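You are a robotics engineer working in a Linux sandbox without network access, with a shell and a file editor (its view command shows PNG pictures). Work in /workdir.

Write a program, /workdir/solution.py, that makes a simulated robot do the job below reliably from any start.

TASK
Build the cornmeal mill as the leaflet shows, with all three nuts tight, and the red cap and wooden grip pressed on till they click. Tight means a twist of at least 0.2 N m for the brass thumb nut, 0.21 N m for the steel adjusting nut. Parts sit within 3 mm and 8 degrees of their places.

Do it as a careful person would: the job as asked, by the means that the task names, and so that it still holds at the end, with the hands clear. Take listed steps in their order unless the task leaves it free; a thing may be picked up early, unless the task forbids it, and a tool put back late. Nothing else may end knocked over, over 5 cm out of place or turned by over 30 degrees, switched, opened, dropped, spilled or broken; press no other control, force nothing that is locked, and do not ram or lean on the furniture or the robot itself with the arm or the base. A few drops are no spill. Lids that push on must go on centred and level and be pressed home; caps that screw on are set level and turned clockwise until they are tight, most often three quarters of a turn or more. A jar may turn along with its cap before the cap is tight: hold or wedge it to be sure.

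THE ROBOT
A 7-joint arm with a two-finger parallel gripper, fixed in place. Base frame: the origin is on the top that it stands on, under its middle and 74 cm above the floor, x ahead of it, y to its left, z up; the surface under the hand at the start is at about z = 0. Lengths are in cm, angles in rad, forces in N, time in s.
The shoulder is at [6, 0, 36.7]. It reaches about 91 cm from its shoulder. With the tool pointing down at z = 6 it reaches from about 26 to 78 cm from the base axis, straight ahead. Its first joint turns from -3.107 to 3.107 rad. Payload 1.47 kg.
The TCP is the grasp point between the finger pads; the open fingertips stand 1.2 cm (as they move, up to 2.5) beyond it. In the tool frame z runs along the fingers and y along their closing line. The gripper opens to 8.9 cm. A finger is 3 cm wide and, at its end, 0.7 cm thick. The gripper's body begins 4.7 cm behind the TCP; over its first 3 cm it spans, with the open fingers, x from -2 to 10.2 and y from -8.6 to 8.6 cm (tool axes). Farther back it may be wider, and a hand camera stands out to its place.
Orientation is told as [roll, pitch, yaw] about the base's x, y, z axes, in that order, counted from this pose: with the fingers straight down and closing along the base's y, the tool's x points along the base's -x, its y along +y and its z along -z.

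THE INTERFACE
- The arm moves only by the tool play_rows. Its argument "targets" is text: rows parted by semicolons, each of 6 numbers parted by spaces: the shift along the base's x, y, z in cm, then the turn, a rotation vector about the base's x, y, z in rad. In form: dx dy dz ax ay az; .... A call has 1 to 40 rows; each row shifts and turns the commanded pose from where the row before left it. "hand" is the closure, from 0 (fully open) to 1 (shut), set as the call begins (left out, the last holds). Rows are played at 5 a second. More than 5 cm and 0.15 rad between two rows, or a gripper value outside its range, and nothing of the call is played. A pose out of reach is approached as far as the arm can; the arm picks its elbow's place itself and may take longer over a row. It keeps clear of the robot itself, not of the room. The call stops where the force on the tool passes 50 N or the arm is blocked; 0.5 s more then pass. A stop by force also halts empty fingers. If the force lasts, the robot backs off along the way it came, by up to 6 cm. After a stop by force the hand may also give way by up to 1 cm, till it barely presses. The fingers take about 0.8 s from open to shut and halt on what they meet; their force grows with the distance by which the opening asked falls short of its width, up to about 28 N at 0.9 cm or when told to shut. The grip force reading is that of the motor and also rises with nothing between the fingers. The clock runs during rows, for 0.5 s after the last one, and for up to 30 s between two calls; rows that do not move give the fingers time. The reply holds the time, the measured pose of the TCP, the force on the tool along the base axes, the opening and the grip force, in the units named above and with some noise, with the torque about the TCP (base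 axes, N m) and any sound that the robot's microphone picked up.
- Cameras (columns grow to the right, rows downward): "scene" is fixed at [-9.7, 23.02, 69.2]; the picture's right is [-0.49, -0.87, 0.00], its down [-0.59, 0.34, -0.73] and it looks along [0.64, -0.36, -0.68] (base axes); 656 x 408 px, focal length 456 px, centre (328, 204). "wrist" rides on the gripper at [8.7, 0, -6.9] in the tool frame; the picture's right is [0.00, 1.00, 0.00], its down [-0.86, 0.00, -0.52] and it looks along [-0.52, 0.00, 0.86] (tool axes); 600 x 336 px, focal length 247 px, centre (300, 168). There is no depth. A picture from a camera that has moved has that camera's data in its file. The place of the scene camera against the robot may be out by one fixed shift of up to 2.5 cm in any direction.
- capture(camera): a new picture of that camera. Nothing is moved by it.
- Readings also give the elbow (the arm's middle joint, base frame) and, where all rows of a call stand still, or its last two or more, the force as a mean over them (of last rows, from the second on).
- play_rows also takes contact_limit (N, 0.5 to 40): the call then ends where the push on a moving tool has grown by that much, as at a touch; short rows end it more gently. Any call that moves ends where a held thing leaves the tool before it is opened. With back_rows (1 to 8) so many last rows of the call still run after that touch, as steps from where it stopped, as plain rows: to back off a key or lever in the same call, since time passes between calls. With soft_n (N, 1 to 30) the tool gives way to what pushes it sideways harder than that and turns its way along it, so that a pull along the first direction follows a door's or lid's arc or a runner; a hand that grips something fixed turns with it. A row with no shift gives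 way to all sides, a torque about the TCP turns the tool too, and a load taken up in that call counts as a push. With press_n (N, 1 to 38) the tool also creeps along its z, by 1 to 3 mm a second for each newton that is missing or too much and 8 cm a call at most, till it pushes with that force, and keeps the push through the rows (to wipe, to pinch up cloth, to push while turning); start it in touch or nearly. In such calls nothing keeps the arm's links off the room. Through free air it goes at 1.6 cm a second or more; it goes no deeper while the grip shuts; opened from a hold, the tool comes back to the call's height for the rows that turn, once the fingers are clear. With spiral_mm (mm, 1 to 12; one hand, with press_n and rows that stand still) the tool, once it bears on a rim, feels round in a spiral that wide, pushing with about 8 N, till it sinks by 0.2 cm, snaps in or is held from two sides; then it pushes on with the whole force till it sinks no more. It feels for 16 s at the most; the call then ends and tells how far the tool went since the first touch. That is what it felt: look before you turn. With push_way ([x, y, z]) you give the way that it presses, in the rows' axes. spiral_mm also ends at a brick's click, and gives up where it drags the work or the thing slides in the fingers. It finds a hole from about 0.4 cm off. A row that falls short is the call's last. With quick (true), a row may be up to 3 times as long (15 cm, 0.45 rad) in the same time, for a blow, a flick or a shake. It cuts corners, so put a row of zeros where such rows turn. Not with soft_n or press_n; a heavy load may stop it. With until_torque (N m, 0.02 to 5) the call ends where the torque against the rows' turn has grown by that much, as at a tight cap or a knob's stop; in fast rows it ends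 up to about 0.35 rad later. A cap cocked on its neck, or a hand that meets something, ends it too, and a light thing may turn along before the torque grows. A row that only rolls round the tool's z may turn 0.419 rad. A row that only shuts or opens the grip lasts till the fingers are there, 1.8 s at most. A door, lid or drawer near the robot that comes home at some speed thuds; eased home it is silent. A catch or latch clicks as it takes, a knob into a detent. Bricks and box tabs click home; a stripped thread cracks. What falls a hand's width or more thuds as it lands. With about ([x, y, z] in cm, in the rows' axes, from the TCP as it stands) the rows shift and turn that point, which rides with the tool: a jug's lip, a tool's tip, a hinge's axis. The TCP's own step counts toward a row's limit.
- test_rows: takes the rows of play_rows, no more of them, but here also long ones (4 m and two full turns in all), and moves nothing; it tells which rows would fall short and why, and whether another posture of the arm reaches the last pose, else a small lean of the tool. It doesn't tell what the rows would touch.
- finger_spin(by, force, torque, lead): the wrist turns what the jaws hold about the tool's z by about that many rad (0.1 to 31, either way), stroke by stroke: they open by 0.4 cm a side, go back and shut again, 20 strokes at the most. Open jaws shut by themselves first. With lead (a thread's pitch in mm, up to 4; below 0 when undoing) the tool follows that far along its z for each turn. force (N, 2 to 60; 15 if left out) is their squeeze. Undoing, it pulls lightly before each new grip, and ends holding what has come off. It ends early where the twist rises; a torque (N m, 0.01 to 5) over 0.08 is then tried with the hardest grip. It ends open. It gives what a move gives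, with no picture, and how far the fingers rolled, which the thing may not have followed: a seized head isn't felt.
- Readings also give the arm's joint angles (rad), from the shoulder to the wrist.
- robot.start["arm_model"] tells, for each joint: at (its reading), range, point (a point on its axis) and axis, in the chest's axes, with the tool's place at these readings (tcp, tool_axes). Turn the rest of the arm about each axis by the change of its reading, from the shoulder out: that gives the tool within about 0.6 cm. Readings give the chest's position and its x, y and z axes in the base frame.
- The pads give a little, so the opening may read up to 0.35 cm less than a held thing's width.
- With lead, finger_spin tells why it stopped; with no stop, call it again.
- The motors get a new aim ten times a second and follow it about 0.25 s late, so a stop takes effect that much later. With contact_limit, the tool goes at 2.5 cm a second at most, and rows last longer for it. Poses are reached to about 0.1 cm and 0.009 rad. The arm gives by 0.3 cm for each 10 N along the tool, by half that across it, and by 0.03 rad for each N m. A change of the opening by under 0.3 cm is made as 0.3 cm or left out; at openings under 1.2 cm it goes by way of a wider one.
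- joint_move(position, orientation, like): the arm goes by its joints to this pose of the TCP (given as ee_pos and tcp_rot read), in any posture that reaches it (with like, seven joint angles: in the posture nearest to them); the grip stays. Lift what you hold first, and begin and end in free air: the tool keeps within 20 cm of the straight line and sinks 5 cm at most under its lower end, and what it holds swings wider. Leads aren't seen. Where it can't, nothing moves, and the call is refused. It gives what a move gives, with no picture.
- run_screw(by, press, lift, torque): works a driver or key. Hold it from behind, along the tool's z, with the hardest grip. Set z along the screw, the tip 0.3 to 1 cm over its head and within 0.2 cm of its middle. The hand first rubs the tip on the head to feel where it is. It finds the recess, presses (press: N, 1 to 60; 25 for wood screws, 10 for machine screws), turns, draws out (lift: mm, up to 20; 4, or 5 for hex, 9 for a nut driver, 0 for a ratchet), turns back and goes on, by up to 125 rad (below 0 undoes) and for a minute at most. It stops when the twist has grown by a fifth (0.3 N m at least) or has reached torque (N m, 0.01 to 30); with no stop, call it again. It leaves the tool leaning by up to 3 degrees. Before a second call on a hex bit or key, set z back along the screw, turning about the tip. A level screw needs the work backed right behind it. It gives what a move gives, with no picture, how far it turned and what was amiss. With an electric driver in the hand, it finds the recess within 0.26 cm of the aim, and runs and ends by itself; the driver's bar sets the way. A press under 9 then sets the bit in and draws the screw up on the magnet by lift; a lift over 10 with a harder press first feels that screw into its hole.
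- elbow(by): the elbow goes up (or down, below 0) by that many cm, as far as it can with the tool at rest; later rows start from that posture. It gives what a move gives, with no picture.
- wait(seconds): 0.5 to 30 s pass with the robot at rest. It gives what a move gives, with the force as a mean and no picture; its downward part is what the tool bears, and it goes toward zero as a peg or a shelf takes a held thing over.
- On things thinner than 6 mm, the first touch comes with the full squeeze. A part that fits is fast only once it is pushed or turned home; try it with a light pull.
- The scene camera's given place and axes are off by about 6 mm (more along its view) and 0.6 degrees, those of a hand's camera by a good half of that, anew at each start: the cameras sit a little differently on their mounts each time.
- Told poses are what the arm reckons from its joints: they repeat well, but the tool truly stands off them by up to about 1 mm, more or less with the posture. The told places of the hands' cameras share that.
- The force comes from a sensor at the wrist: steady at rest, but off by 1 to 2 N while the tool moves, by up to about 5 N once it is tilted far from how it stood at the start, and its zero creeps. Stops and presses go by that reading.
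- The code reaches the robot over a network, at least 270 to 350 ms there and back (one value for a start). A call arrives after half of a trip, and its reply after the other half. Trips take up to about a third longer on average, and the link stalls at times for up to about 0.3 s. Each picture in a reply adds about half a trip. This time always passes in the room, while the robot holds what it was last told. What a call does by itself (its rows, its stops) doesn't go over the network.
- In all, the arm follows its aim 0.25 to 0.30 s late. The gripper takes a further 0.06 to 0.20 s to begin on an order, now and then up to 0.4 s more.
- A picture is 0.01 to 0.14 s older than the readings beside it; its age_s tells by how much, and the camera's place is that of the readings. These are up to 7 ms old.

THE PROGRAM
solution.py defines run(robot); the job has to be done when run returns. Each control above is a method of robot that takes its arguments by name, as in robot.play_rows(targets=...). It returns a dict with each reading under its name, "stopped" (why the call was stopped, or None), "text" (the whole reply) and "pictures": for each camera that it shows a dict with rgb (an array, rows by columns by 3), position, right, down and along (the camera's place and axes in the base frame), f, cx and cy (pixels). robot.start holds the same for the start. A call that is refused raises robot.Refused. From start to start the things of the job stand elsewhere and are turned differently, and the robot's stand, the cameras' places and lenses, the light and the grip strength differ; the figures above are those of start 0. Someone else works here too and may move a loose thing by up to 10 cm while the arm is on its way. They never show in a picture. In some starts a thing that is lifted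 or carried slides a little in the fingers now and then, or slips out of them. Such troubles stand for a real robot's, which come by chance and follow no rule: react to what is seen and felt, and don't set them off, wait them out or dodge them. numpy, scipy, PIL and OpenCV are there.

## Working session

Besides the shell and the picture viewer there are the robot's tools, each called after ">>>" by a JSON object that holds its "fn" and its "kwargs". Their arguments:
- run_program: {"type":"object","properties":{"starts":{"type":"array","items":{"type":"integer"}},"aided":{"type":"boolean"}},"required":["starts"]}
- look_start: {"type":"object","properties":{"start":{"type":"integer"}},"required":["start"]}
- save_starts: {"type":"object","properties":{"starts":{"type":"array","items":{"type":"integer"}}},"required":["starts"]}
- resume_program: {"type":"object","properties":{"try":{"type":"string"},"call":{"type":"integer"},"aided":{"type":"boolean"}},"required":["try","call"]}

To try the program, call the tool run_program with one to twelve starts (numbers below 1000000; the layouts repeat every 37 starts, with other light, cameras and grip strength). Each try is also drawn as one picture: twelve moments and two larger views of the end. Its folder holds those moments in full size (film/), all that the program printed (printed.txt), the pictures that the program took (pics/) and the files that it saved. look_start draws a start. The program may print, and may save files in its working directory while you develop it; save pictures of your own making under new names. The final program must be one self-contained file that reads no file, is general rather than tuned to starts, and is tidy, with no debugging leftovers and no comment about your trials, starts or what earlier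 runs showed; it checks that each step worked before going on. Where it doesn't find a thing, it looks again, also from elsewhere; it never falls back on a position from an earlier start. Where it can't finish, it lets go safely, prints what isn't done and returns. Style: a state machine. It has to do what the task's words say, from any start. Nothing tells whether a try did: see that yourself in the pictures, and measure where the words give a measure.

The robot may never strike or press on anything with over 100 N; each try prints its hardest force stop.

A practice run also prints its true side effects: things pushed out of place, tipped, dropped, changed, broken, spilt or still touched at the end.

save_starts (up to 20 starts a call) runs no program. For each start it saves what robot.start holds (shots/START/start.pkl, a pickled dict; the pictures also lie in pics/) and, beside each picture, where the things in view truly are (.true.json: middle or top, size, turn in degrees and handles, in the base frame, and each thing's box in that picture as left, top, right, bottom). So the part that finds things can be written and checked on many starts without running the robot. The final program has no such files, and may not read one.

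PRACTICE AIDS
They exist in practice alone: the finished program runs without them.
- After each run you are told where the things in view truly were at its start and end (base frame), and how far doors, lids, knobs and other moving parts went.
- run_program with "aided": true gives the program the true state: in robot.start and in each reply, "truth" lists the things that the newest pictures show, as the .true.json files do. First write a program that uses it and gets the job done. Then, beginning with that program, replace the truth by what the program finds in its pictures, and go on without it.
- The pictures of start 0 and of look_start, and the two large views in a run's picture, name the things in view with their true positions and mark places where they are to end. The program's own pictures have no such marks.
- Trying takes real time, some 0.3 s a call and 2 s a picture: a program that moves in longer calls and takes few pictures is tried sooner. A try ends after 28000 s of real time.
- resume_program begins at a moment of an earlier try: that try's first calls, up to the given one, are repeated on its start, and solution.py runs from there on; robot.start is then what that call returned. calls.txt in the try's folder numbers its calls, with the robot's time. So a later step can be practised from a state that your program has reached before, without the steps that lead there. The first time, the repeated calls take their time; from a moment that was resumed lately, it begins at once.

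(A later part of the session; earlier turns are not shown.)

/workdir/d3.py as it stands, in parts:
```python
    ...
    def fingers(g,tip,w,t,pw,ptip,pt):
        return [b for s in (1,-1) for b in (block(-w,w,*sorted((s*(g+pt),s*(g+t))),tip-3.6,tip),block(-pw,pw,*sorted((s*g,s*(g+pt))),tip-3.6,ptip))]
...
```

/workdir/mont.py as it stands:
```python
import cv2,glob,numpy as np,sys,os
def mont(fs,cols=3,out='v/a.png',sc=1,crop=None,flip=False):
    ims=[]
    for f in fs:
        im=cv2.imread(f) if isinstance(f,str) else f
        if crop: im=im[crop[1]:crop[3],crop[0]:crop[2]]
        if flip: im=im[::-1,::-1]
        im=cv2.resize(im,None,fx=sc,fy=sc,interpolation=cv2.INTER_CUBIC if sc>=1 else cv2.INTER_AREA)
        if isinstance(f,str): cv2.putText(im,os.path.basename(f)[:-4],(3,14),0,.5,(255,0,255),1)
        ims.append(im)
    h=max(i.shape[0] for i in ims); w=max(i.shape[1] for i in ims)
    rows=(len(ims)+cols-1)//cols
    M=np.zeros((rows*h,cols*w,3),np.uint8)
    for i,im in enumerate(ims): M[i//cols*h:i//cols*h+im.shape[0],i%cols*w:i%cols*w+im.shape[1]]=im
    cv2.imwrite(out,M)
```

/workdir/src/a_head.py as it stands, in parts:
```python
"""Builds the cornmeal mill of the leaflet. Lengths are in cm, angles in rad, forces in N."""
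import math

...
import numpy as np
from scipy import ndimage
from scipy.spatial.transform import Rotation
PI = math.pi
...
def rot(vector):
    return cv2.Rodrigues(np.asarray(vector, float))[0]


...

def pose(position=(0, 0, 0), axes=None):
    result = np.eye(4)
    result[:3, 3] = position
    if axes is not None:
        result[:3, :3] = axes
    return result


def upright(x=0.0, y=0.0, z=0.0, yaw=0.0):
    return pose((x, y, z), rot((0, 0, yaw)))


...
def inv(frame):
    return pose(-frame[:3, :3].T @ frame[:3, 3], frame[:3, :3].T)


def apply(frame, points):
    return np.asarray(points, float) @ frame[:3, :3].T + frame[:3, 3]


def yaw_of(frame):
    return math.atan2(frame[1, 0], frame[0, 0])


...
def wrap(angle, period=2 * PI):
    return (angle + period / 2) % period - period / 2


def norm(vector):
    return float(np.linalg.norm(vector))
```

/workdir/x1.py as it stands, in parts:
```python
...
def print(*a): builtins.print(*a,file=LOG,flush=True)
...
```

View /workdir/v/a.png

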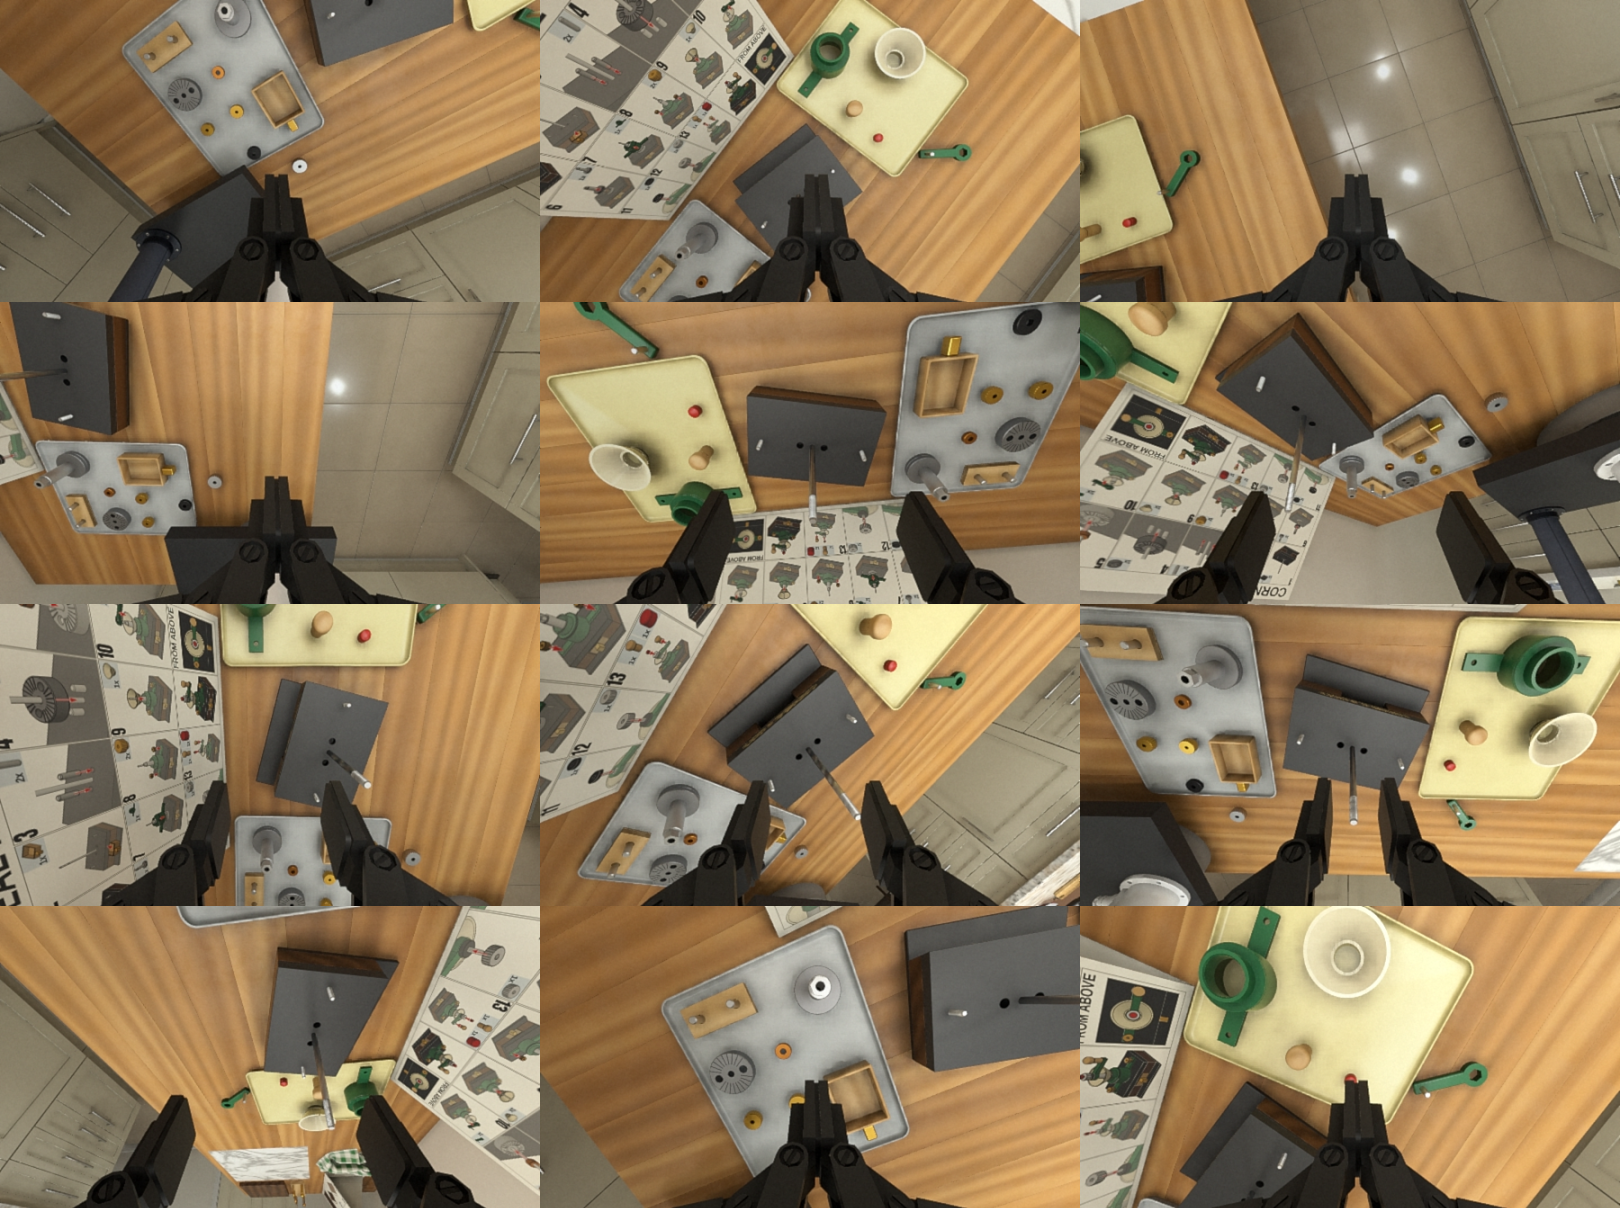

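```bash
cd /workdir
cat > src/b_solids.py <<'E'
# ---------------------------------------------------------------- solids and their edges

def line_samples(a, b, step):
    a, b = np.asarray(a, float), np.asarray(b, float)
    count = max(1, int(norm(b - a) / step + 0.37))
    points = a + (np.arange(count)[:, None] + 0.5) / count * (b - a)
    return points, np.tile((b - a) / norm(b - a), (count, 1))


def circle_samples(radius, z, at, step):
    count = max(14, min(72, int(2 * PI * radius / step + 0.37)))
    angle = (np.arange(count) + 0.5) * 2 * PI / count
    cos, sin, zero = np.cos(angle), np.sin(angle), np.zeros(count)
    return np.c_[at[0] + radius * cos, at[1] + radius * sin, zero + z], np.c_[-sin, cos, zero]


def ring_of(corners, z):
    points = [(*corner, z) for corner in corners]
    return list(zip(points, points[1:] + points[:1]))


def oblong(x0, x1, y0, y1):
    return [(x0, y0), (x1, y0), (x1, y1), (x0, y1)]


def hexagon(radius):
    return [(radius * math.cos(PI / 6 + k * PI / 3), radius * math.sin(PI / 6 + k * PI / 3)) for k in range(6)]


class Lines:
    """Straight edges without a body."""
    planes = None

    def __init__(self, segments):
        self.segments = segments

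    def edges(self, eye, step):
        return [line_samples(a, b, step) for a, b in self.segments]


class Hole:
    """The rim of a round hole."""
    planes = None

    def __init__(self, radius, z, at=(0, 0)):
        self.radius, self.z, self.at = radius, z, at

    def edges(self, eye, step):
        return [circle_samples(self.radius, self.z, self.at, step / 2)]


class Hull(Lines):
    """The convex body on some corners; only the given segments count as its visible edges."""

    def __init__(self, corners, segments=()):
        super().__init__(segments)
        corners = np.asarray(corners, float)
        hull = ConvexHull(corners)
        faces, first = np.unique(hull.equations.round(5), axis=0, return_index=True)
        self.planes = hull.equations[first] * [1, 1, 1, -1]
        on_face = np.abs(corners @ faces[:, :3].T + faces[:, 3]) < 2e-3
        self.frame = [(corners[i], corners[j]) for i in hull.vertices for j in hull.vertices
                      if i < j and np.sum(on_face[i] & on_face[j]) > 1]
        self.corners = corners[hull.vertices]

    def skin(self, step):
        return np.vstack([self.corners] + [line_samples(a, b, step)[0] for a, b in self.frame])


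class Round:
    """An upright cylinder or cone; `rims` tells whether its lower and its upper rim show as edges."""

    def __init__(self, radius, z0, z1, top=None, at=(0, 0), rims=(True, True)):
        self.r0, self.r1 = radius, radius if top is None else top
        self.z0, self.z1, self.at, self.rims = z0, z1, np.asarray(at, float), rims
        self.slope = (self.r1 - self.r0) / (z1 - z0)
        angle = np.arange(20) * PI / 10
        normals = np.c_[np.cos(angle), np.sin(angle), np.full(20, -self.slope)]
        offsets = normals[:, :2] @ self.at + 0.985 * self.r0 - self.slope * z0
        sides = np.c_[normals, offsets] / math.hypot(1, self.slope)
        self.planes = np.vstack([sides, [0, 0, 1, z1], [0, 0, -1, -z0]])

    def side(self, angle, step):
        way = np.array([math.cos(angle), math.sin(angle)])
        return line_samples([*(self.at + self.r0 * way), self.z0], [*(self.at + self.r1 * way), self.z1], step)

    def edges(self, eye, step):
        found = [circle_samples(r, z, self.at, step)
                 for r, z, shown in zip((self.r0, self.r1), (self.z0, self.z1), self.rims) if shown]
        away = eye[:2] - self.at
        ratio = (self.r0 + self.slope * (eye[2] - self.z0)) / max(norm(away), 1e-6)
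        if abs(ratio) < 0.97:
            found += [self.side(math.atan2(away[1], away[0]) + sign * math.acos(ratio), step) for sign in (-1, 1)]
        return found

    def skin(self, step):
        return np.vstack([circle_samples(self.r0, self.z0, self.at, step)[0],
                          circle_samples(self.r1, self.z1, self.at, step)[0]]
                         + [self.side(k * PI / 3, step)[0] for k in range(6)])


def prism(corners, z0, z1, shown=True):
    segments = ring_of(corners, z0) + ring_of(corners, z1) + [((*c, z0), (*c, z1)) for c in corners]
    return Hull([(*c, z) for c in corners for z in (z0, z1)], segments if shown else ())


def block(x0, x1, y0, y1, z0, z1, shown=True):
    return prism(oblong(x0, x1, y0, y1), z0, z1, shown)


class Shape:
    """Solids and bodiless edges that make up one rigid thing. `step` is the spacing of its edge samples."""

    def __init__(self, pieces, step=0.2):
        self.pieces, self.step = pieces, step
        self.solids = [piece for piece in pieces if piece.planes is not None]
        self.skin = np.vstack([solid.skin(max(0.5, step)) for solid in self.solids] or [np.zeros((1, 3))])
        self.low, self.high = self.skin.min(0), self.skin.max(0)
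        self.middle = (self.low + self.high) / 2

    def hides(self, points, eye, grow=-0.02):
        """Which of the points the shape hides from the eye (all in its own frame)."""
        result = np.zeros(len(points), bool)
        for solid in self.solids:
            normals, offsets = solid.planes[:, :3], solid.planes[:, 3] + grow
            start = points @ normals.T - offsets
            change = normals @ eye - offsets - start
            change[np.abs(change) < 1e-9] = 1e-9
            crossing = -start / change
            enter = np.where(change < 0, crossing, 0).max(1)
            leave = np.where(change > 0, crossing, 1).min(1)
            result |= np.maximum(enter, 0) < np.minimum(leave, 1)
        return result

    def edges(self, eye, step=None):
        """Points on the edges that the eye sees, and the edges' directions there."""
        found = [edge for piece in self.pieces for edge in piece.edges(eye, step or self.step)]
        points, tangents = np.vstack([e[0] for e in found]), np.vstack([e[1] for e in found])
        seen = ~self.hides(points, eye)
        return points[seen], tangents[seen]

    def distance(self, points, cap=3.0):
        """About how near the nearest of the points comes, up to `cap`; below zero if one is inside."""
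        points = points[np.all((points > self.low - cap) & (points < self.high + cap), axis=1)]
        if not len(points):
            return cap
        return min(cap, *(float((points @ s.planes[:, :3].T - s.planes[:, 3]).max(1).min()) for s in self.solids))


E
sed -i 's/^from scipy import ndimage$/from scipy.spatial import ConvexHull/; s/^import math$/import functools\nimport math/' src/a_head.py
cat > src/c_models.py <<'E'
# ---------------------------------------------------------------- the robot's own shape (tool frame)

PAD_HALF = 1.5
WIDEST = 8.9
CAMERA_PITCH = 0.5433
CAMERA_MOUNT = pose((8.663, 0, -6.957), rot((0, -CAMERA_PITCH, 0)) @ rot((0, 0, PI / 2)))
ARM_AXIS = np.array([6.0, 0.0, 0.0])


def fingertip(opening):
    """How far the fingertips stand beyond the TCP: they swing on links of 5.5 cm."""
    return math.sqrt(5.5 ** 2 - (opening / 2 - 0.9) ** 2) - 3.0


@functools.lru_cache(maxsize=None)
def pads(opening):
    tip, gap = fingertip(opening), opening / 2
    return Shape([block(-PAD_HALF, PAD_HALF, *sorted((side * gap, side * (gap + 0.7))), tip - 3.9, tip)
                  for side in (-1, 1)])


@functools.lru_cache(maxsize=None)
def hand(opening):
    """All of the hand but its pads."""
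    tip, gap = fingertip(opening), opening / 2
    reach = np.interp(opening, (0, 2.7, 5.7, WIDEST), (5.0, 6.2, 7.5, 8.6))
    level = np.interp(opening, (0, 2.7, 5.7, WIDEST), (-4.0, -4.3, -5.0, -6.4))
    palm = [(x * s, y * t, z) for x, y, z in ((2.0, 4.6, -4.7), (2.3, 5.1, -5.6), (3.75, 4.7, -14), (3.75, 3.8, -15))
            for s in (-1, 1) for t in (-1, 1)]
    lens = [(x, y, z) for x in (-1.25, 1.25) for y in (-1.25, 1.25) for z in (-2.5, -0.2)]
    strut = [(x, y, z + t) for x, z in ((3.2, -12.4), (8.4, -8.9)) for y in (-0.5, 0.5) for t in (-0.5, 0.5)]
    pieces = [Hull(palm), Hull(apply(CAMERA_MOUNT, lens)), Hull(strut), block(-5.6, -3, -1.7, 1.7, -11.7, -8.2),
              Round(4.0, -19, -15), block(-1, 1, -5.4, -3, -17.5, -15.4)]
    for side in (-1, 1):
        knuckle = [(gap + 0.1, tip - 3.9), (gap + 1.5, tip - 3.8), (gap + 1.6, tip - 5), (gap * 0.3 + 0.2, -4.9),
                   (gap * 0.3 + 1.8, -5.5)]
        link = [(gap + 1.0, tip - 4.2), (gap + 3.5, tip - 5.3), (reach, level), (reach - 0.4, level - 1),
                (4.5, level - 2.4)]
        pieces += [block(-0.95, 0.95, *sorted((side * (gap + 0.7), side * (gap + 1.25))), tip - 4.2, tip - 0.95),
                   Hull([(x, side * y, z) for y, z in knuckle for x in (-1.55, 1.55)]),
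                   Hull([(x, side * y, z) for y, z in link for x in (-0.7, 0.7)])]
    return Shape(pieces, 0.7)


def finger_edges(opening):
    """The fingers' outline as the wrist camera sees it."""
    tip, segments = fingertip(opening), []
    for side in (-1, 1):
        face, back = side * (opening / 2 + FD[0]), side * (opening / 2 + FD[1])
        segments += [((1.5, back - side * 0.42, tip - FD[2]), (1.5, back - side * 0.08, tip - FD[2])),
                     ((1.5, back, tip - 0.9), (1.5, back, tip - 0.2)),
                     ((1.2, face, tip - FD[3]), (-1.2, face, tip - FD[3])),
                     ((-FD[4], face, tip - 0.4), (-FD[4], face, tip - 3.0))]
    return Shape([Lines(segments)], 0.12)


FD = [0.0, 0.68, 0.06, 0.14, 1.42]
STAND = Shape([block(-13, 12.4, -12.7, 22.7, 5.8, 10.1), Round(11.3, 0, 6), Round(6.4, 10, 11.2, at=(6, 0)),
               Round(5.6, 10, 42, at=(6, 0)), Round(3.2, 10, 70, at=(0, 16))], 1.0)


# ---------------------------------------------------------------- the things (each in its own frame, foot at z = 0)

class Kind:
    """What a thing looks like: its shape, its colour at the `probes`, and the turn after which it looks
    the same (0 if it is round)."""

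    def __init__(self, name, shape, colour, probes, period=0.0):
        self.name, self.shape, self.colour, self.period = name, shape, colour, period
        self.probes = np.array(probes, float)
        self.height = float(shape.high[2])


def around(radius, z):
    return [(radius * math.cos(k * PI / 3), radius * math.sin(k * PI / 3), z) for k in range(6)]


def disc(name, colour, radius, height, bore):
    return Kind(name, Shape([Round(radius, 0, height), Hole(bore, height)], 0.15), colour,
                around((radius + bore) / 2, height))


def tray(name, colour, rim):
    sides = ((-12.5, 12.5, -15.5, -14.5), (-12.5, 12.5, 14.5, 15.5), (-12.5, -11.5, -15.5, 15.5),
             (11.5, 12.5, -15.5, 15.5))
    outline = [((x, -13.5, rim - 0.15), (x, 13.5, rim - 0.15)) for x in (-12.5, 12.5)]
    outline += [((-10.5, y, rim - 0.15), (10.5, y, rim - 0.15)) for y in (-15.5, 15.5)]
    pieces = [block(*side, 0, rim, shown=False) for side in sides]
    shape = Shape(pieces + [block(-12, 12, -15, 15, 0, TRAY_FLOOR, shown=False), Lines(outline)], 0.7)
    probes = [(x, y, TRAY_FLOOR) for x in (-10.5, -3.5, 3.5, 10.5) for y in (-13.5, -4.5, 4.5, 13.5)]
    return Kind(name, shape, colour, probes, PI)


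def on_leaflet(x, up, off=0.0):
    return x, up * math.sin(LEAFLET_LEAN) - off, up * math.cos(LEAFLET_LEAN)


TRAY_FLOOR = 0.4
DECK, APRON, SLOT_TOP, SLOT_MOUTH = 6.15, 0.5, 4.45, -6.5
SPINDLE_TOP, STUD_TOP, STUD_X, DOWEL_X, CRANK_PIN_X = 20.45, 8.4, 7.5, 1.8, 7.5
LEAFLET_LEAN, LEAFLET_HALF, LEAFLET_UP = 0.52, 21.7, 31.0

BASE = Kind("mill base", Shape(
    [block(-9.48, 9.48, -10.0, 6.48, 0, APRON), block(-9.48, 9.48, -6.48, 6.48, SLOT_TOP, DECK),
     block(-9.48, -3.47, -6.48, 6.48, APRON, SLOT_TOP), block(3.47, 9.48, -6.48, 6.48, APRON, SLOT_TOP),
     block(-3.5, 3.5, 2.2, 6.48, APRON, SLOT_TOP, shown=False),
     Round(0.39, DECK, SPINDLE_TOP - 0.1, rims=(False, False))]
    + [Hole(0.49, DECK, (x, 0)) for x in (-DOWEL_X, DOWEL_X)]
    + [Round(0.245, DECK, STUD_TOP - 0.04, at=(x, 0), rims=(False, False)) for x in (-STUD_X, STUD_X)], 0.4),
    "dark", [(x, y, DECK) for x in (-8, -4, 4, 8) for y in (-5, 5)] + [(x, -9, APRON) for x in (-7, 7)], 2 * PI)
LEAFLET = Kind("leaflet", Shape(
    [Hull([p for x in (-LEAFLET_HALF, LEAFLET_HALF)
           for p in (on_leaflet(x, 0), on_leaflet(x, LEAFLET_UP), (x, 17, 0))]),
     Lines([(on_leaflet(x, 0, 0.05), on_leaflet(x, LEAFLET_UP, 0.05)) for x in (-LEAFLET_HALF, LEAFLET_HALF)]
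           + [(on_leaflet(-LEAFLET_HALF, up, 0.05), on_leaflet(LEAFLET_HALF, up, 0.05))
              for up in (0.1, LEAFLET_UP)])], 1.0),
    "pale", [on_leaflet(x, up, 0.1) for x in (-20, -12.5, -4, 4, 12.5, 20) for up in (1.5, 9.5, 17)], 2 * PI)
GREY_TRAY, YELLOW_TRAY = tray("grey tray", "grey", 1.6), tray("yellow tray", "lemon", 1.2)
RACK = Kind("dowel rack", Shape([block(-4.5, 4.5, -2, 2, 0, 1.12)], 0.3), "wood",
            [(x, y, 1.12) for x in (-3.8, 0, 3.8) for y in (-1.3, 1.3)], PI)
BOX = Kind("scoop box", Shape(
    [block(-3.25, 3.25, -4.15, 4.15, 0, 2.72), Lines(ring_of(oblong(-2.95, 2.95, -3.85, 3.85), 2.72)),
     block(-0.7, 0.7, -6.47, -4.15, 0.55, 2.43)], 0.3), "brass", [(0, y, 2.43) for y in (-4.9, -5.4, -5.9)], 2 * PI)
DOWEL = Kind("dowel", Shape([Round(0.49, 0, 2.9, rims=(False, True))], 0.12), "grey", [(0, 0, 2.9)])
LOWER = Kind("lower burr", Shape([Round(2.87, 0, 1.77), Hole(0.44, 1.77)]
                                 + [Hole(0.53, 1.77, (x, 0)) for x in (-DOWEL_X, DOWEL_X)]),
             "grey", around(1.0, 1.77), PI)
BEARING = disc("bearing", "bronze", 1.06, 0.88, 0.42)
UPPER = Kind("upper burr", Shape([Round(2.88, 0, 1.57), Round(1.14, 1.57, 7.34), prism(hexagon(0.9), 7.34, 8.61),
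                                  Hole(0.42, 8.61)]), "grey", around(2.0, 1.57), PI / 3)
HOUSING = Kind("housing", Shape(
    [Round(3.67, 0, 4.12), Round(2.59, 4.12, 5.78), Hole(2.19, 5.78), block(-8.78, 8.78, -1.19, 1.19, 0, 0.62)]
    + [Hole(0.35, 0.62, (x, 0)) for x in (-STUD_X, STUD_X)], 0.3), "green", around(3.15, 4.12), PI)
THUMB_NUT = disc("thumb nut", "brass", 1.21, 1.76, 0.3)
HOPPER = Kind("hopper", Shape([Round(2.14, 0.88, 4.2, top=4.71, rims=(False, True)), Hole(4.28, 4.2),
                               Round(2.1, 0, 0.88, rims=(False, False))], 0.3), "pale", around(3.9, 4.2))
CRANK = Kind("crank", Shape(
    [Round(1.7, 0, 1.18), Lines(ring_of(hexagon(0.946), 1.18)),
     Hull([(x, y, z) for x in (1.4, 8.49) for y in (-0.75, 0.75) for z in (0, 1.18)],
          [pair for z in (0, 1.18) for pair in ring_of(oblong(1.6, 8.49, -0.75, 0.75), z)[:3]]),
     Round(0.395, 1.18, 3.5, at=(CRANK_PIN_X, 0), rims=(False, True))]),
    "green", [(x, 0, 1.18) for x in (-1.3, 1.5, 3, 4.5, 6)], 2 * PI)
SPACER = disc("spacer", "dark", 1.45, 0.85, 0.43)
STEEL_NUT = disc("adjusting nut", "grey", 1.52, 1.36, 0.395)
GRIP = Kind("wooden grip", Shape([Round(1.08, 0, 2.7, rims=(True, False)),
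                                  Round(1.15, 2.7, 3.4, top=1.47, rims=(False, False)),
                                  Round(1.47, 3.4, 4.2, rims=(False, True)),
                                  Round(1.3, 4.2, 4.8, top=0.6, rims=(False, False))], 0.15),
            "wood", around(0.8, 4.5))
CAP = Kind("red cap", Shape([Round(0.87, 0, 1.3), Round(0.75, 1.3, 1.7, top=0.3, rims=(False, False))], 0.12),
           "red", around(0.45, 1.5))


class Thing:
    """A thing at a known place."""

    def __init__(self, kind, frame):
        self.kind, self.frame, self.fitted = kind, frame, False

    @property
    def position(self):
        return self.frame[:3, 3]


E
cat > src/d_vision.py <<'E'
# ---------------------------------------------------------------- seeing

# colour name: (hue from, hue to in degrees, least saturation, most saturation, most brightness)
COLOURS = {
    "dark": (0, 360, 0.0, 0.42, 0.62), "grey": (0, 360, 0.0, 0.24, 1.0), "pale": (0, 360, 0.0, 0.36, 1.0),
    "lemon": (40, 80, 0.14, 0.62, 1.0), "wood": (12, 50, 0.2, 0.75, 1.0), "brass": (33, 64, 0.3, 1.0, 1.0),
    "bronze": (8, 50, 0.4, 1.0, 1.0), "green": (85, 185, 0.15, 1.0, 1.0), "red": (335, 375, 0.35, 1.0, 1.0),
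}


def sample(image, uv, method=cv2.INTER_LINEAR):
    """The image's values at pixel places of any shape (..., 2)."""
    flat = (uv.reshape(-1, 2) - 0.5).astype(np.float32)
    padded = np.concatenate([flat, np.zeros((-len(flat) % 512, 2), np.float32)]).reshape(-1, 512, 2)
    values = cv2.remap(image, padded, None, method, borderMode=cv2.BORDER_REPLICATE)
    return values.reshape(-1, *image.shape[2:])[:len(flat)].reshape(*uv.shape[:-1], *image.shape[2:])


class View:
    """A wrist picture with the place that it was taken from."""

    def __init__(self, picture, opening, correction):
        axes = Rotation.from_matrix(np.array([picture[key] for key in ("right", "down", "along")], float).T)
        self.told = pose(picture["position"], axes.as_matrix())
        self.tool = self.told @ inv(CAMERA_MOUNT)
        self.camera = self.told @ correction
        self.focal, self.centre = picture["f"], np.array([picture["cx"], picture["cy"]])
        self.image = cv2.GaussianBlur(np.asarray(picture["rgb"], np.float32), (0, 0), 0.6)
        self.size = np.array(self.image.shape[1::-1])
        self.opening = round(opening, 1)
        self.exact_opening = opening
        self.screens = [(pads(self.opening), self.tool), (hand(self.opening), self.tool)]
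        self.cache = {}

    def pixels(self, in_camera):
        return in_camera[..., :2] / np.maximum(in_camera[..., 2:], 0.5) * self.focal + self.centre

    def project(self, points):
        return self.pixels(apply(inv(self.camera), points))

    def inside(self, uv, margin=3):
        return np.all((uv > margin) & (uv < self.size - margin), axis=-1)

    def scale(self, point):
        """Pixels to the centimetre at a point."""
        return self.focal / max(1.0, apply(inv(self.camera), point)[2])

    def screened(self, points, things=()):
        """Which points the hand or one of the things hides."""
        result = np.zeros(len(points), bool)
        for grow, screens in ((0.12, self.screens), (0.0, [(thing.kind.shape, thing.frame) for thing in things])):
            for shape, frame in screens:
                back = inv(frame)
                result |= shape.hides(apply(back, points), apply(back, self.camera[:3, 3]), grow - 0.03)
        return result

    def colour(self, name):
        """Per pixel: 1 for the colour, 0 for another, and 0.5 on the hand."""
        if name not in self.cache:
            hue, saturation, value = cv2.split(cv2.cvtColor(self.image / 255, cv2.COLOR_RGB2HSV))
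            first, last, least, most, brightest = COLOURS[name]
            mask = (((hue - first) % 360 <= last - first) & (saturation >= least) & (saturation <= most)
                    & (value <= brightest)).astype(np.float32)
            mask[self.hand_mask()] = 0.5
            mask[[0, -1]] = mask[:, [0, -1]] = 0.5
            self.cache[name] = mask
        return self.cache[name]

    def hand_mask(self):
        if "hand" not in self.cache:
            mask = np.zeros(self.image.shape[:2], np.uint8)
            for shape, frame in self.screens:
                for solid in shape.solids:
                    points = apply(inv(self.camera) @ frame, solid.skin(1.0))
                    if np.sum(points[:, 2] > 2) > 2:
                        outline = cv2.convexHull(self.pixels(points[points[:, 2] > 2]).astype(np.int32))
                        cv2.fillConvexPoly(mask, outline, 1)
            self.cache["hand"] = cv2.dilate(mask, np.ones((7, 7), np.uint8)) > 0
        return self.cache["hand"]

    def directions(self, blur):
        """Per pixel: the doubled angle of the edge direction as a vector, of length near 1 on a clear edge."""
        if blur not in self.cache:
            du, dv = (cv2.Sobel(self.image, cv2.CV_32F, *order, scale=1 / 8) for order in ((1, 0), (0, 1)))
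            uu, vv, uv = (cv2.GaussianBlur(np.sum(a * b, 2), (0, 0), blur) for a, b in ((du, du), (dv, dv), (du, dv)))
            floor = (1.5 + 0.022 * cv2.GaussianBlur(self.image.mean(2), (0, 0), 2)) ** 2
            field = np.dstack([vv - uu, -2 * uv]) / (uu + vv + floor)[..., None]
            field[self.hand_mask()] = 0
            field[[0, -1]] = field[:, [0, -1]] = 0
            self.cache[blur] = field
        return self.cache[blur]

    def edge_support(self, uv, along, blur):
        """How well the picture's edges agree with edges through `uv` in the directions `along`: -1 to 1."""
        field = sample(self.directions(blur), uv)
        du, dv = along[..., 0], along[..., 1]
        return (field[..., 0] * (du * du - dv * dv) + field[..., 1] * 2 * du * dv) / (du * du + dv * dv + 1e-12)

    def nearest_edges(self, uv, normals, radius):
        """For each place: how far along its normal the best edge lies, and how clear it is (0 to 1)."""
        steps = np.arange(-radius - 1, radius + 1.01, 0.5)
        across = np.c_[-normals[:, 1], normals[:, 0]]
        places = uv[:, None] + steps[None, :, None] * normals[:, None]
        profile = sum(sample(self.image, places + k * across[:, None], cv2.INTER_CUBIC) for k in (-1, 0, 1)) / 3
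        slope = np.linalg.norm(profile[:, 2:] - profile[:, :-2], axis=2)
        steps, inner = steps[2:-2], slope[:, 1:-1]
        merit = np.where((inner >= slope[:, :-2]) & (inner >= slope[:, 2:]),
                         inner * np.exp(-(steps / radius) ** 2), 0)
        rows, best = np.arange(len(uv)), merit.argmax(1)
        before, peak, after = slope[rows, best], slope[rows, best + 1], slope[rows, best + 2]
        offset = steps[best] + np.clip(0.25 * (before - after) / np.minimum(before - 2 * peak + after, -1e-6), -0.3, 0.3)
        clear = np.clip(peak / (6 + 0.1 * profile.mean((1, 2))), 0, 1)
        return offset, np.where(merit.max(1) > 0, clear, 0)


class Sighting:
    """A shape looked for in a view. `place` gives its pose in the camera's frame from the unknowns of a fit."""

    def __init__(self, view, shape, place, screens=(), bare=False):
        self.view, self.shape, self.place, self.screens, self.bare = view, shape, place, screens, bare

    def select(self, unknowns):
        """Chooses the edge points that show, and returns their pixels and directions."""
        view, in_camera = self.view, self.place(unknowns)
        step = max(self.shape.step, 1.5 * apply(in_camera, self.shape.middle)[2] / view.focal)
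        points, tangents = self.shape.edges(inv(in_camera)[:3, 3], step)
        uv = view.pixels(apply(in_camera, points))
        along = view.pixels(apply(in_camera, points + 0.01 * tangents)) - uv
        shown = view.inside(uv) & (apply(in_camera, points)[:, 2] > 2)
        if not self.bare:
            shown[shown] = ~view.screened(apply(view.camera @ in_camera, points[shown]), self.screens)
        self.points, self.share = points[shown], float(shown.mean())
        return uv[shown], along[shown] / (np.linalg.norm(along[shown], axis=1)[:, None] + 1e-12)


def fit(sightings, spread, radii, start=None):
    """Finds the unknowns (about zero, within `spread`) that lay the shapes' edges on the pictures' edges.
    Each round looks for the edges within the next of the `radii` (pixels)."""
    spread = np.asarray(spread, float)
    unknowns = np.zeros(len(spread)) if start is None else np.array(start, float)
    for radius in radii:
        errors, slopes, weights = [], [], []
        for sighting in sightings:
            uv, along = sighting.select(unknowns)
            if len(uv) < 6:
                continue
            normals = np.c_[along[:, 1], -along[:, 0]]
            offset, clear = sighting.view.nearest_edges(uv, normals, radius)
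            moved = [sighting.view.pixels(apply(sighting.place(unknowns + 1e-4 * nudge), sighting.points))
                     for nudge in np.eye(len(spread))]
            slopes.append(np.stack([np.sum((m - uv) * normals, 1) for m in moved], 1) * 1e4)
            errors.append(-offset)
            weights.append(clear ** 2)
        if not errors:
            break
        errors, slopes, weights = np.concatenate(errors), np.vstack(slopes), np.concatenate(weights)
        prior, change = 2.0 / spread ** 2, np.zeros(len(spread))
        for _ in range(8):
            robust = weights / (1 + ((errors + slopes @ change) / max(0.5, radius / 4)) ** 2)
            change = -np.linalg.solve(slopes.T @ (slopes * robust[:, None]) + np.diag(prior),
                                      slopes.T @ (robust * errors) + prior * unknowns)
        unknowns += change
    return unknowns


def agreement(sightings, unknowns):
    """How well the fitted edges are borne out (up to 1), and the largest share of a shape's edges that shows."""
    support = [np.zeros(4)]
    for sighting in sightings:
        uv, along = sighting.select(unknowns)
        if len(uv):
            support.append(sighting.view.edge_support(uv, along, 0.6))
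    return float(np.concatenate(support).mean()), max(sighting.share for sighting in sightings)


def nudged(frame, change):
    """The frame shifted by change[:3] and turned about its origin by change[3:6], both in the outer axes."""
    return pose(frame[:3, 3] + change[:3], rot(change[3:6]) @ frame[:3, :3])


def locate(kind, guess, views, screens=(), shift=0.5, turn=0.1, rise=1e-4, lean=1e-5, radii=(5, 3, 2, 1.5)):
    """Fits a thing's pose near a guess. Returns the pose, the agreement and the share of it that shows."""
    sightings = [Sighting(view, kind.shape, lambda u, back=inv(view.camera): back @ nudged(guess, u), screens)
                 for view in views]
    unknowns = fit(sightings, (shift, shift, rise, lean, lean, turn if kind.period else 1e-5), radii)
    return (nudged(guess, unknowns), *agreement(sightings, unknowns))


def colour_share(kind, frame, views, screens=()):
    """The share of a thing's visible probes that has its colour."""
    probes, hits = apply(frame, kind.probes), [np.zeros(0)]
    for view in views:
        uv = view.project(probes)
        uv = uv[view.inside(uv) & ~view.screened(probes, screens)]
        if len(uv):
            hits.append(sample(view.colour(kind.colour), uv))
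    hits = np.concatenate(hits)
    return float(hits.mean()) if len(hits) else 0.0


def proposals(kind, view, places, grid, count):
    """The poses among the places (n x 3) at which the view suggests the kind most, best first."""
    points, tangents = kind.shape.edges(np.array([0, 0, 500.0]))
    keep = (np.abs(tangents[:, 2]) < 0.95) & ((points[:, 2] > 0.05) | (kind is LEAFLET))
    chosen = np.flatnonzero(keep)[::max(1, keep.sum() // 45)]
    points, tangents = points[chosen], tangents[chosen]
    reach = np.linalg.norm(points[:, :2], axis=1).max()
    turns = 1 if kind.period < 1.1 else int(kind.period * reach / (1.6 * grid)) + 1
    back = inv(view.camera)
    origins = apply(back, places)
    seen = view.inside(view.pixels(origins + back[:3, :3] @ kind.shape.middle), -30) & (origins[:, 2] > 5)
    places, origins = places[seen], origins[seen].astype(np.float32)
    mask, found = view.colour(kind.colour), []
    for yaw in np.arange(turns) * kind.period / turns:
        axes = (back[:3, :3] @ rot((0, 0, yaw))).astype(np.float32)
        index, misses = np.arange(len(places)), np.zeros(len(places))
        for probe in kind.probes:
            if len(index):
                misses += 1 - sample(mask, view.pixels(origins[index] + axes @ probe), cv2.INTER_NEAREST)
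                within = misses <= 0.36 * len(kind.probes)
                index, misses = index[within], misses[within]
        if not len(index):
            continue
        spots = origins[index, None] + (points @ axes.T).astype(np.float32)
        uv = view.pixels(spots)
        along = view.pixels(spots + (0.1 * tangents @ axes.T).astype(np.float32)) - uv
        blur = 1.0 if grid < 0.35 else 2.0 if grid < 0.9 else 3.5
        merit = view.edge_support(uv, along, blur).mean(1) - 0.3 * misses / len(kind.probes)
        found += [(merit[k], places[index[k]], yaw) for k in np.argsort(-merit)[:40 * count // turns + 3]]
    best = []
    for merit, place, yaw in sorted(found, key=lambda entry: -entry[0]):
        if merit > 0.1 and len(best) < count and all(
                norm(place - frame[:3, 3]) > 3 * grid + 0.3 or abs(wrap(yaw - yaw_of(frame), kind.period or 1)) > 0.4
                for frame in best):
            best.append(upright(*place, yaw))
    return best


E
cat > vt.py <<'E'
import pickle,glob,time,sys
exec(''.join(open(f).read() for f in sorted(glob.glob('src/[a-d]_*.py'))))
from mont import mont
np.set_printoptions(suppress=True,precision=3,linewidth=150)
def load(s):
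    sh,T=pickle.load(open(f'runs/009_start{s}/shots.pkl','rb'))
    return [(t,View(p,o,np.eye(4))) for t,p,o in sh],T
def tframe(t):
    a=np.radians(t['yaw']); F=upright(t['centre'][0],t['centre'][1],t['foot_top_z'][0],a)
    off={'cornmeal mill base':(0,1.75),'meal scoop box':(0,1.15),'green crank':(-3.4,0)}.get(t['name'],(0,0))
    return F@upright(*off)
def draw(view,items,sc=1,box=None):
    im=view.image[:,:,::-1].clip(0,255).astype(np.uint8)
    x0,y0,x1,y1=box or (0,0,600,336)
    im=cv2.resize(im[y0:y1,x0:x1],None,fx=sc,fy=sc,interpolation=cv2.INTER_CUBIC)
    for shape,F in items:
        s=Sighting(view,shape,lambda u:inv(view.camera)@F,bare=not shape.solids); uv,_=s.select(0)
        for p in (uv-[x0,y0])*sc-.5: cv2.circle(im,tuple((p*16).astype(int)),13,(255,0,255),-1,cv2.LINE_AA,4)
    return im
def gridpts(g,z=0):
    x,y=np.meshgrid(np.arange(0,95,g),np.arange(-60,62,g)); P=np.c_[x.ravel(),y.ravel(),np.full(x.size,z)]
    return P[np.hypot(P[:,0]-6,P[:,1])<92]
E
cat > t1.py <<'E'
from vt import *
ims=[]
for s in (1,4,9,14,18):
    V,T=load(s); ov=[v for t,v in V if t=='over']
    items=[]
    for kind,g in ((BASE,.8),(LEAFLET,1.5),(GREY_TRAY,1.),(YELLOW_TRAY,1.)):
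        t0=time.time(); res=[]
        for v in ov:
            for F in proposals(kind,v,gridpts(g),g,2):
                res.append(locate(kind,F,ov,shift=2,turn=.2,radii=(8,6,4,3,2)))
        res.sort(key=lambda r:-r[1])
        print(s,kind.name,round(time.time()-t0,1),[(r[0][:2,3].round(1).tolist(),round(np.degrees(yaw_of(r[0]))),round(r[1],2),round(r[2],2)) for r in res[:3]])
        if res: items.append((kind.shape,res[0][0]))
    if s in (4,14): ims+=[draw(v,items) for v in ov[:2]]
mont(ims,2)
E
python3 t1.py
```

```text
1 mill base 2.3 [([42.9, 31.5], 2, 0.78, 0.95), ([42.9, 31.5], 2, 0.78, 0.95), ([42.9, 31.5], 2, 0.78, 0.95)]
1 leaflet 1.1 [([45.4, 50.2], 0, 0.72, 0.49), ([33.6, -51.7], -9, 0.68, 0.59), ([35.1, -10.0], 0, 0.32, 0.47)]
1 grey tray 1.2 [([19.1, 33.8], 0, 0.86, 1.0), ([19.1, 33.8], 0, 0.86, 1.0), ([70.9, 39.0], 0, 0.59, 1.0)]
1 yellow tray 0.4 [([70.9, 33.9], 0, 0.94, 1.0), ([70.9, 33.9], 0, 0.94, 1.0), ([73.9, 30.9], 90, 0.9, 1.0)]
4 mill base 2.6 [([52.1, 29.9], -114, 0.73, 0.8), ([52.1, 29.9], -114, 0.73, 0.8), ([49.0, 31.2], 67, 0.36, 0.59)]
4 leaflet 1.0 [([50.8, 50.0], 0, 0.78, 0.47), ([35.8, -52.3], -6, 0.66, 0.62), ([13.4, 18.3], 3, 0.32, 0.97)]
4 grey tray 0.6 [([76.2, 32.9], 0, 0.93, 1.0), ([24.2, 33.5], 180, 0.92, nan), ([24.2, 33.5], 0, 0.92, nan)]
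4 yellow tray 0.3 [([76.2, 33.3], 0, 0.94, 1.0), ([76.2, 33.3], 0, 0.94, 1.0), ([79.2, 30.3], 90, 0.9, 1.0)]
9 mill base 1.8 [([51.1, 33.8], -8, 0.75, 0.81), ([51.1, 33.8], -8, 0.75, 0.81), ([50.7, 30.8], 173, 0.49, 0.75)]
9 leaflet 1.1 [([35.9, -52.8], -5, 0.72, 0.59), ([50.3, 50.7], 0, 0.7, 0.47), ([13.8, 18.5], 3, 0.33, 0.97)]
9 grey tray 1.2 [([76.0, 34.2], 0, 0.91, 1.0), ([24.4, 34.2], 0, 0.9, nan), ([24.4, 34.2], 180, 0.9, nan)]
9 yellow tray 1.2 [([76.1, 34.5], 0, 0.93, 1.0), ([79.1, 31.5], 90, 0.89, 1.0), ([25.0, -22.0], 90, 0.55, 1.0)]
14 mill base 2.6 [([55.8, -8.9], -123, 0.75, 0.81), ([55.8, -8.9], -123, 0.75, 0.81), ([6.7, -35.0], 139, 0.21, 0.98)]
14 leaflet 1.0 [([67.6, 3.1], -44, 0.82, 0.56), ([66.5, 4.2], -44, 0.71, 0.59), ([71.6, -0.3], 134, 0.45, 0.74)]
14 grey tray 0.9 [([37.2, 10.4], 135, 0.92, 1.0), ([37.2, 10.4], 135, 0.92, 1.0), ([72.9, 14.9], 44, 0.69, 1.0)]
14 yellow tray 0.5 [([61.4, 54.4], 45, 0.87, 1.0), ([74.7, -25.3], 135, 0.75, 1.0), ([-0.7, -40.5], 36, 0.61, 1.0)]
18 mill base 3.4 [([44.9, 32.1], 166, 0.74, 0.77), ([44.9, 32.1], 166, 0.73, 0.77), ([44.9, 31.9], -15, 0.61, 0.8)]
18 leaflet 1.2 [([45.7, 49.9], 0, 0.79, 0.49), ([30.9, -10.2], -180, 0.44, 0.59), ([0.4, -29.1], -105, 0.4, 0.24)]
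18 grey tray 0.7 [([18.4, 33.1], -2, 0.89, 1.0), ([18.4, 33.1], 178, 0.89, 1.0), ([15.6, 36.5], 87, 0.66, 1.0)]
18 yellow tray 0.8 [([71.0, 33.5], 0, 0.94, 1.0), ([71.0, 33.5], 0, 0.94, 1.0), ([74.0, 30.5], 89, 0.9, 1.0)]<string>:508: RuntimeWarning: Mean of empty slice.
numpy/_core/_methods.py:144: RuntimeWarning: invalid value encountered in scalar divide
  ret = ret.dtype.type(ret / rcount)
```

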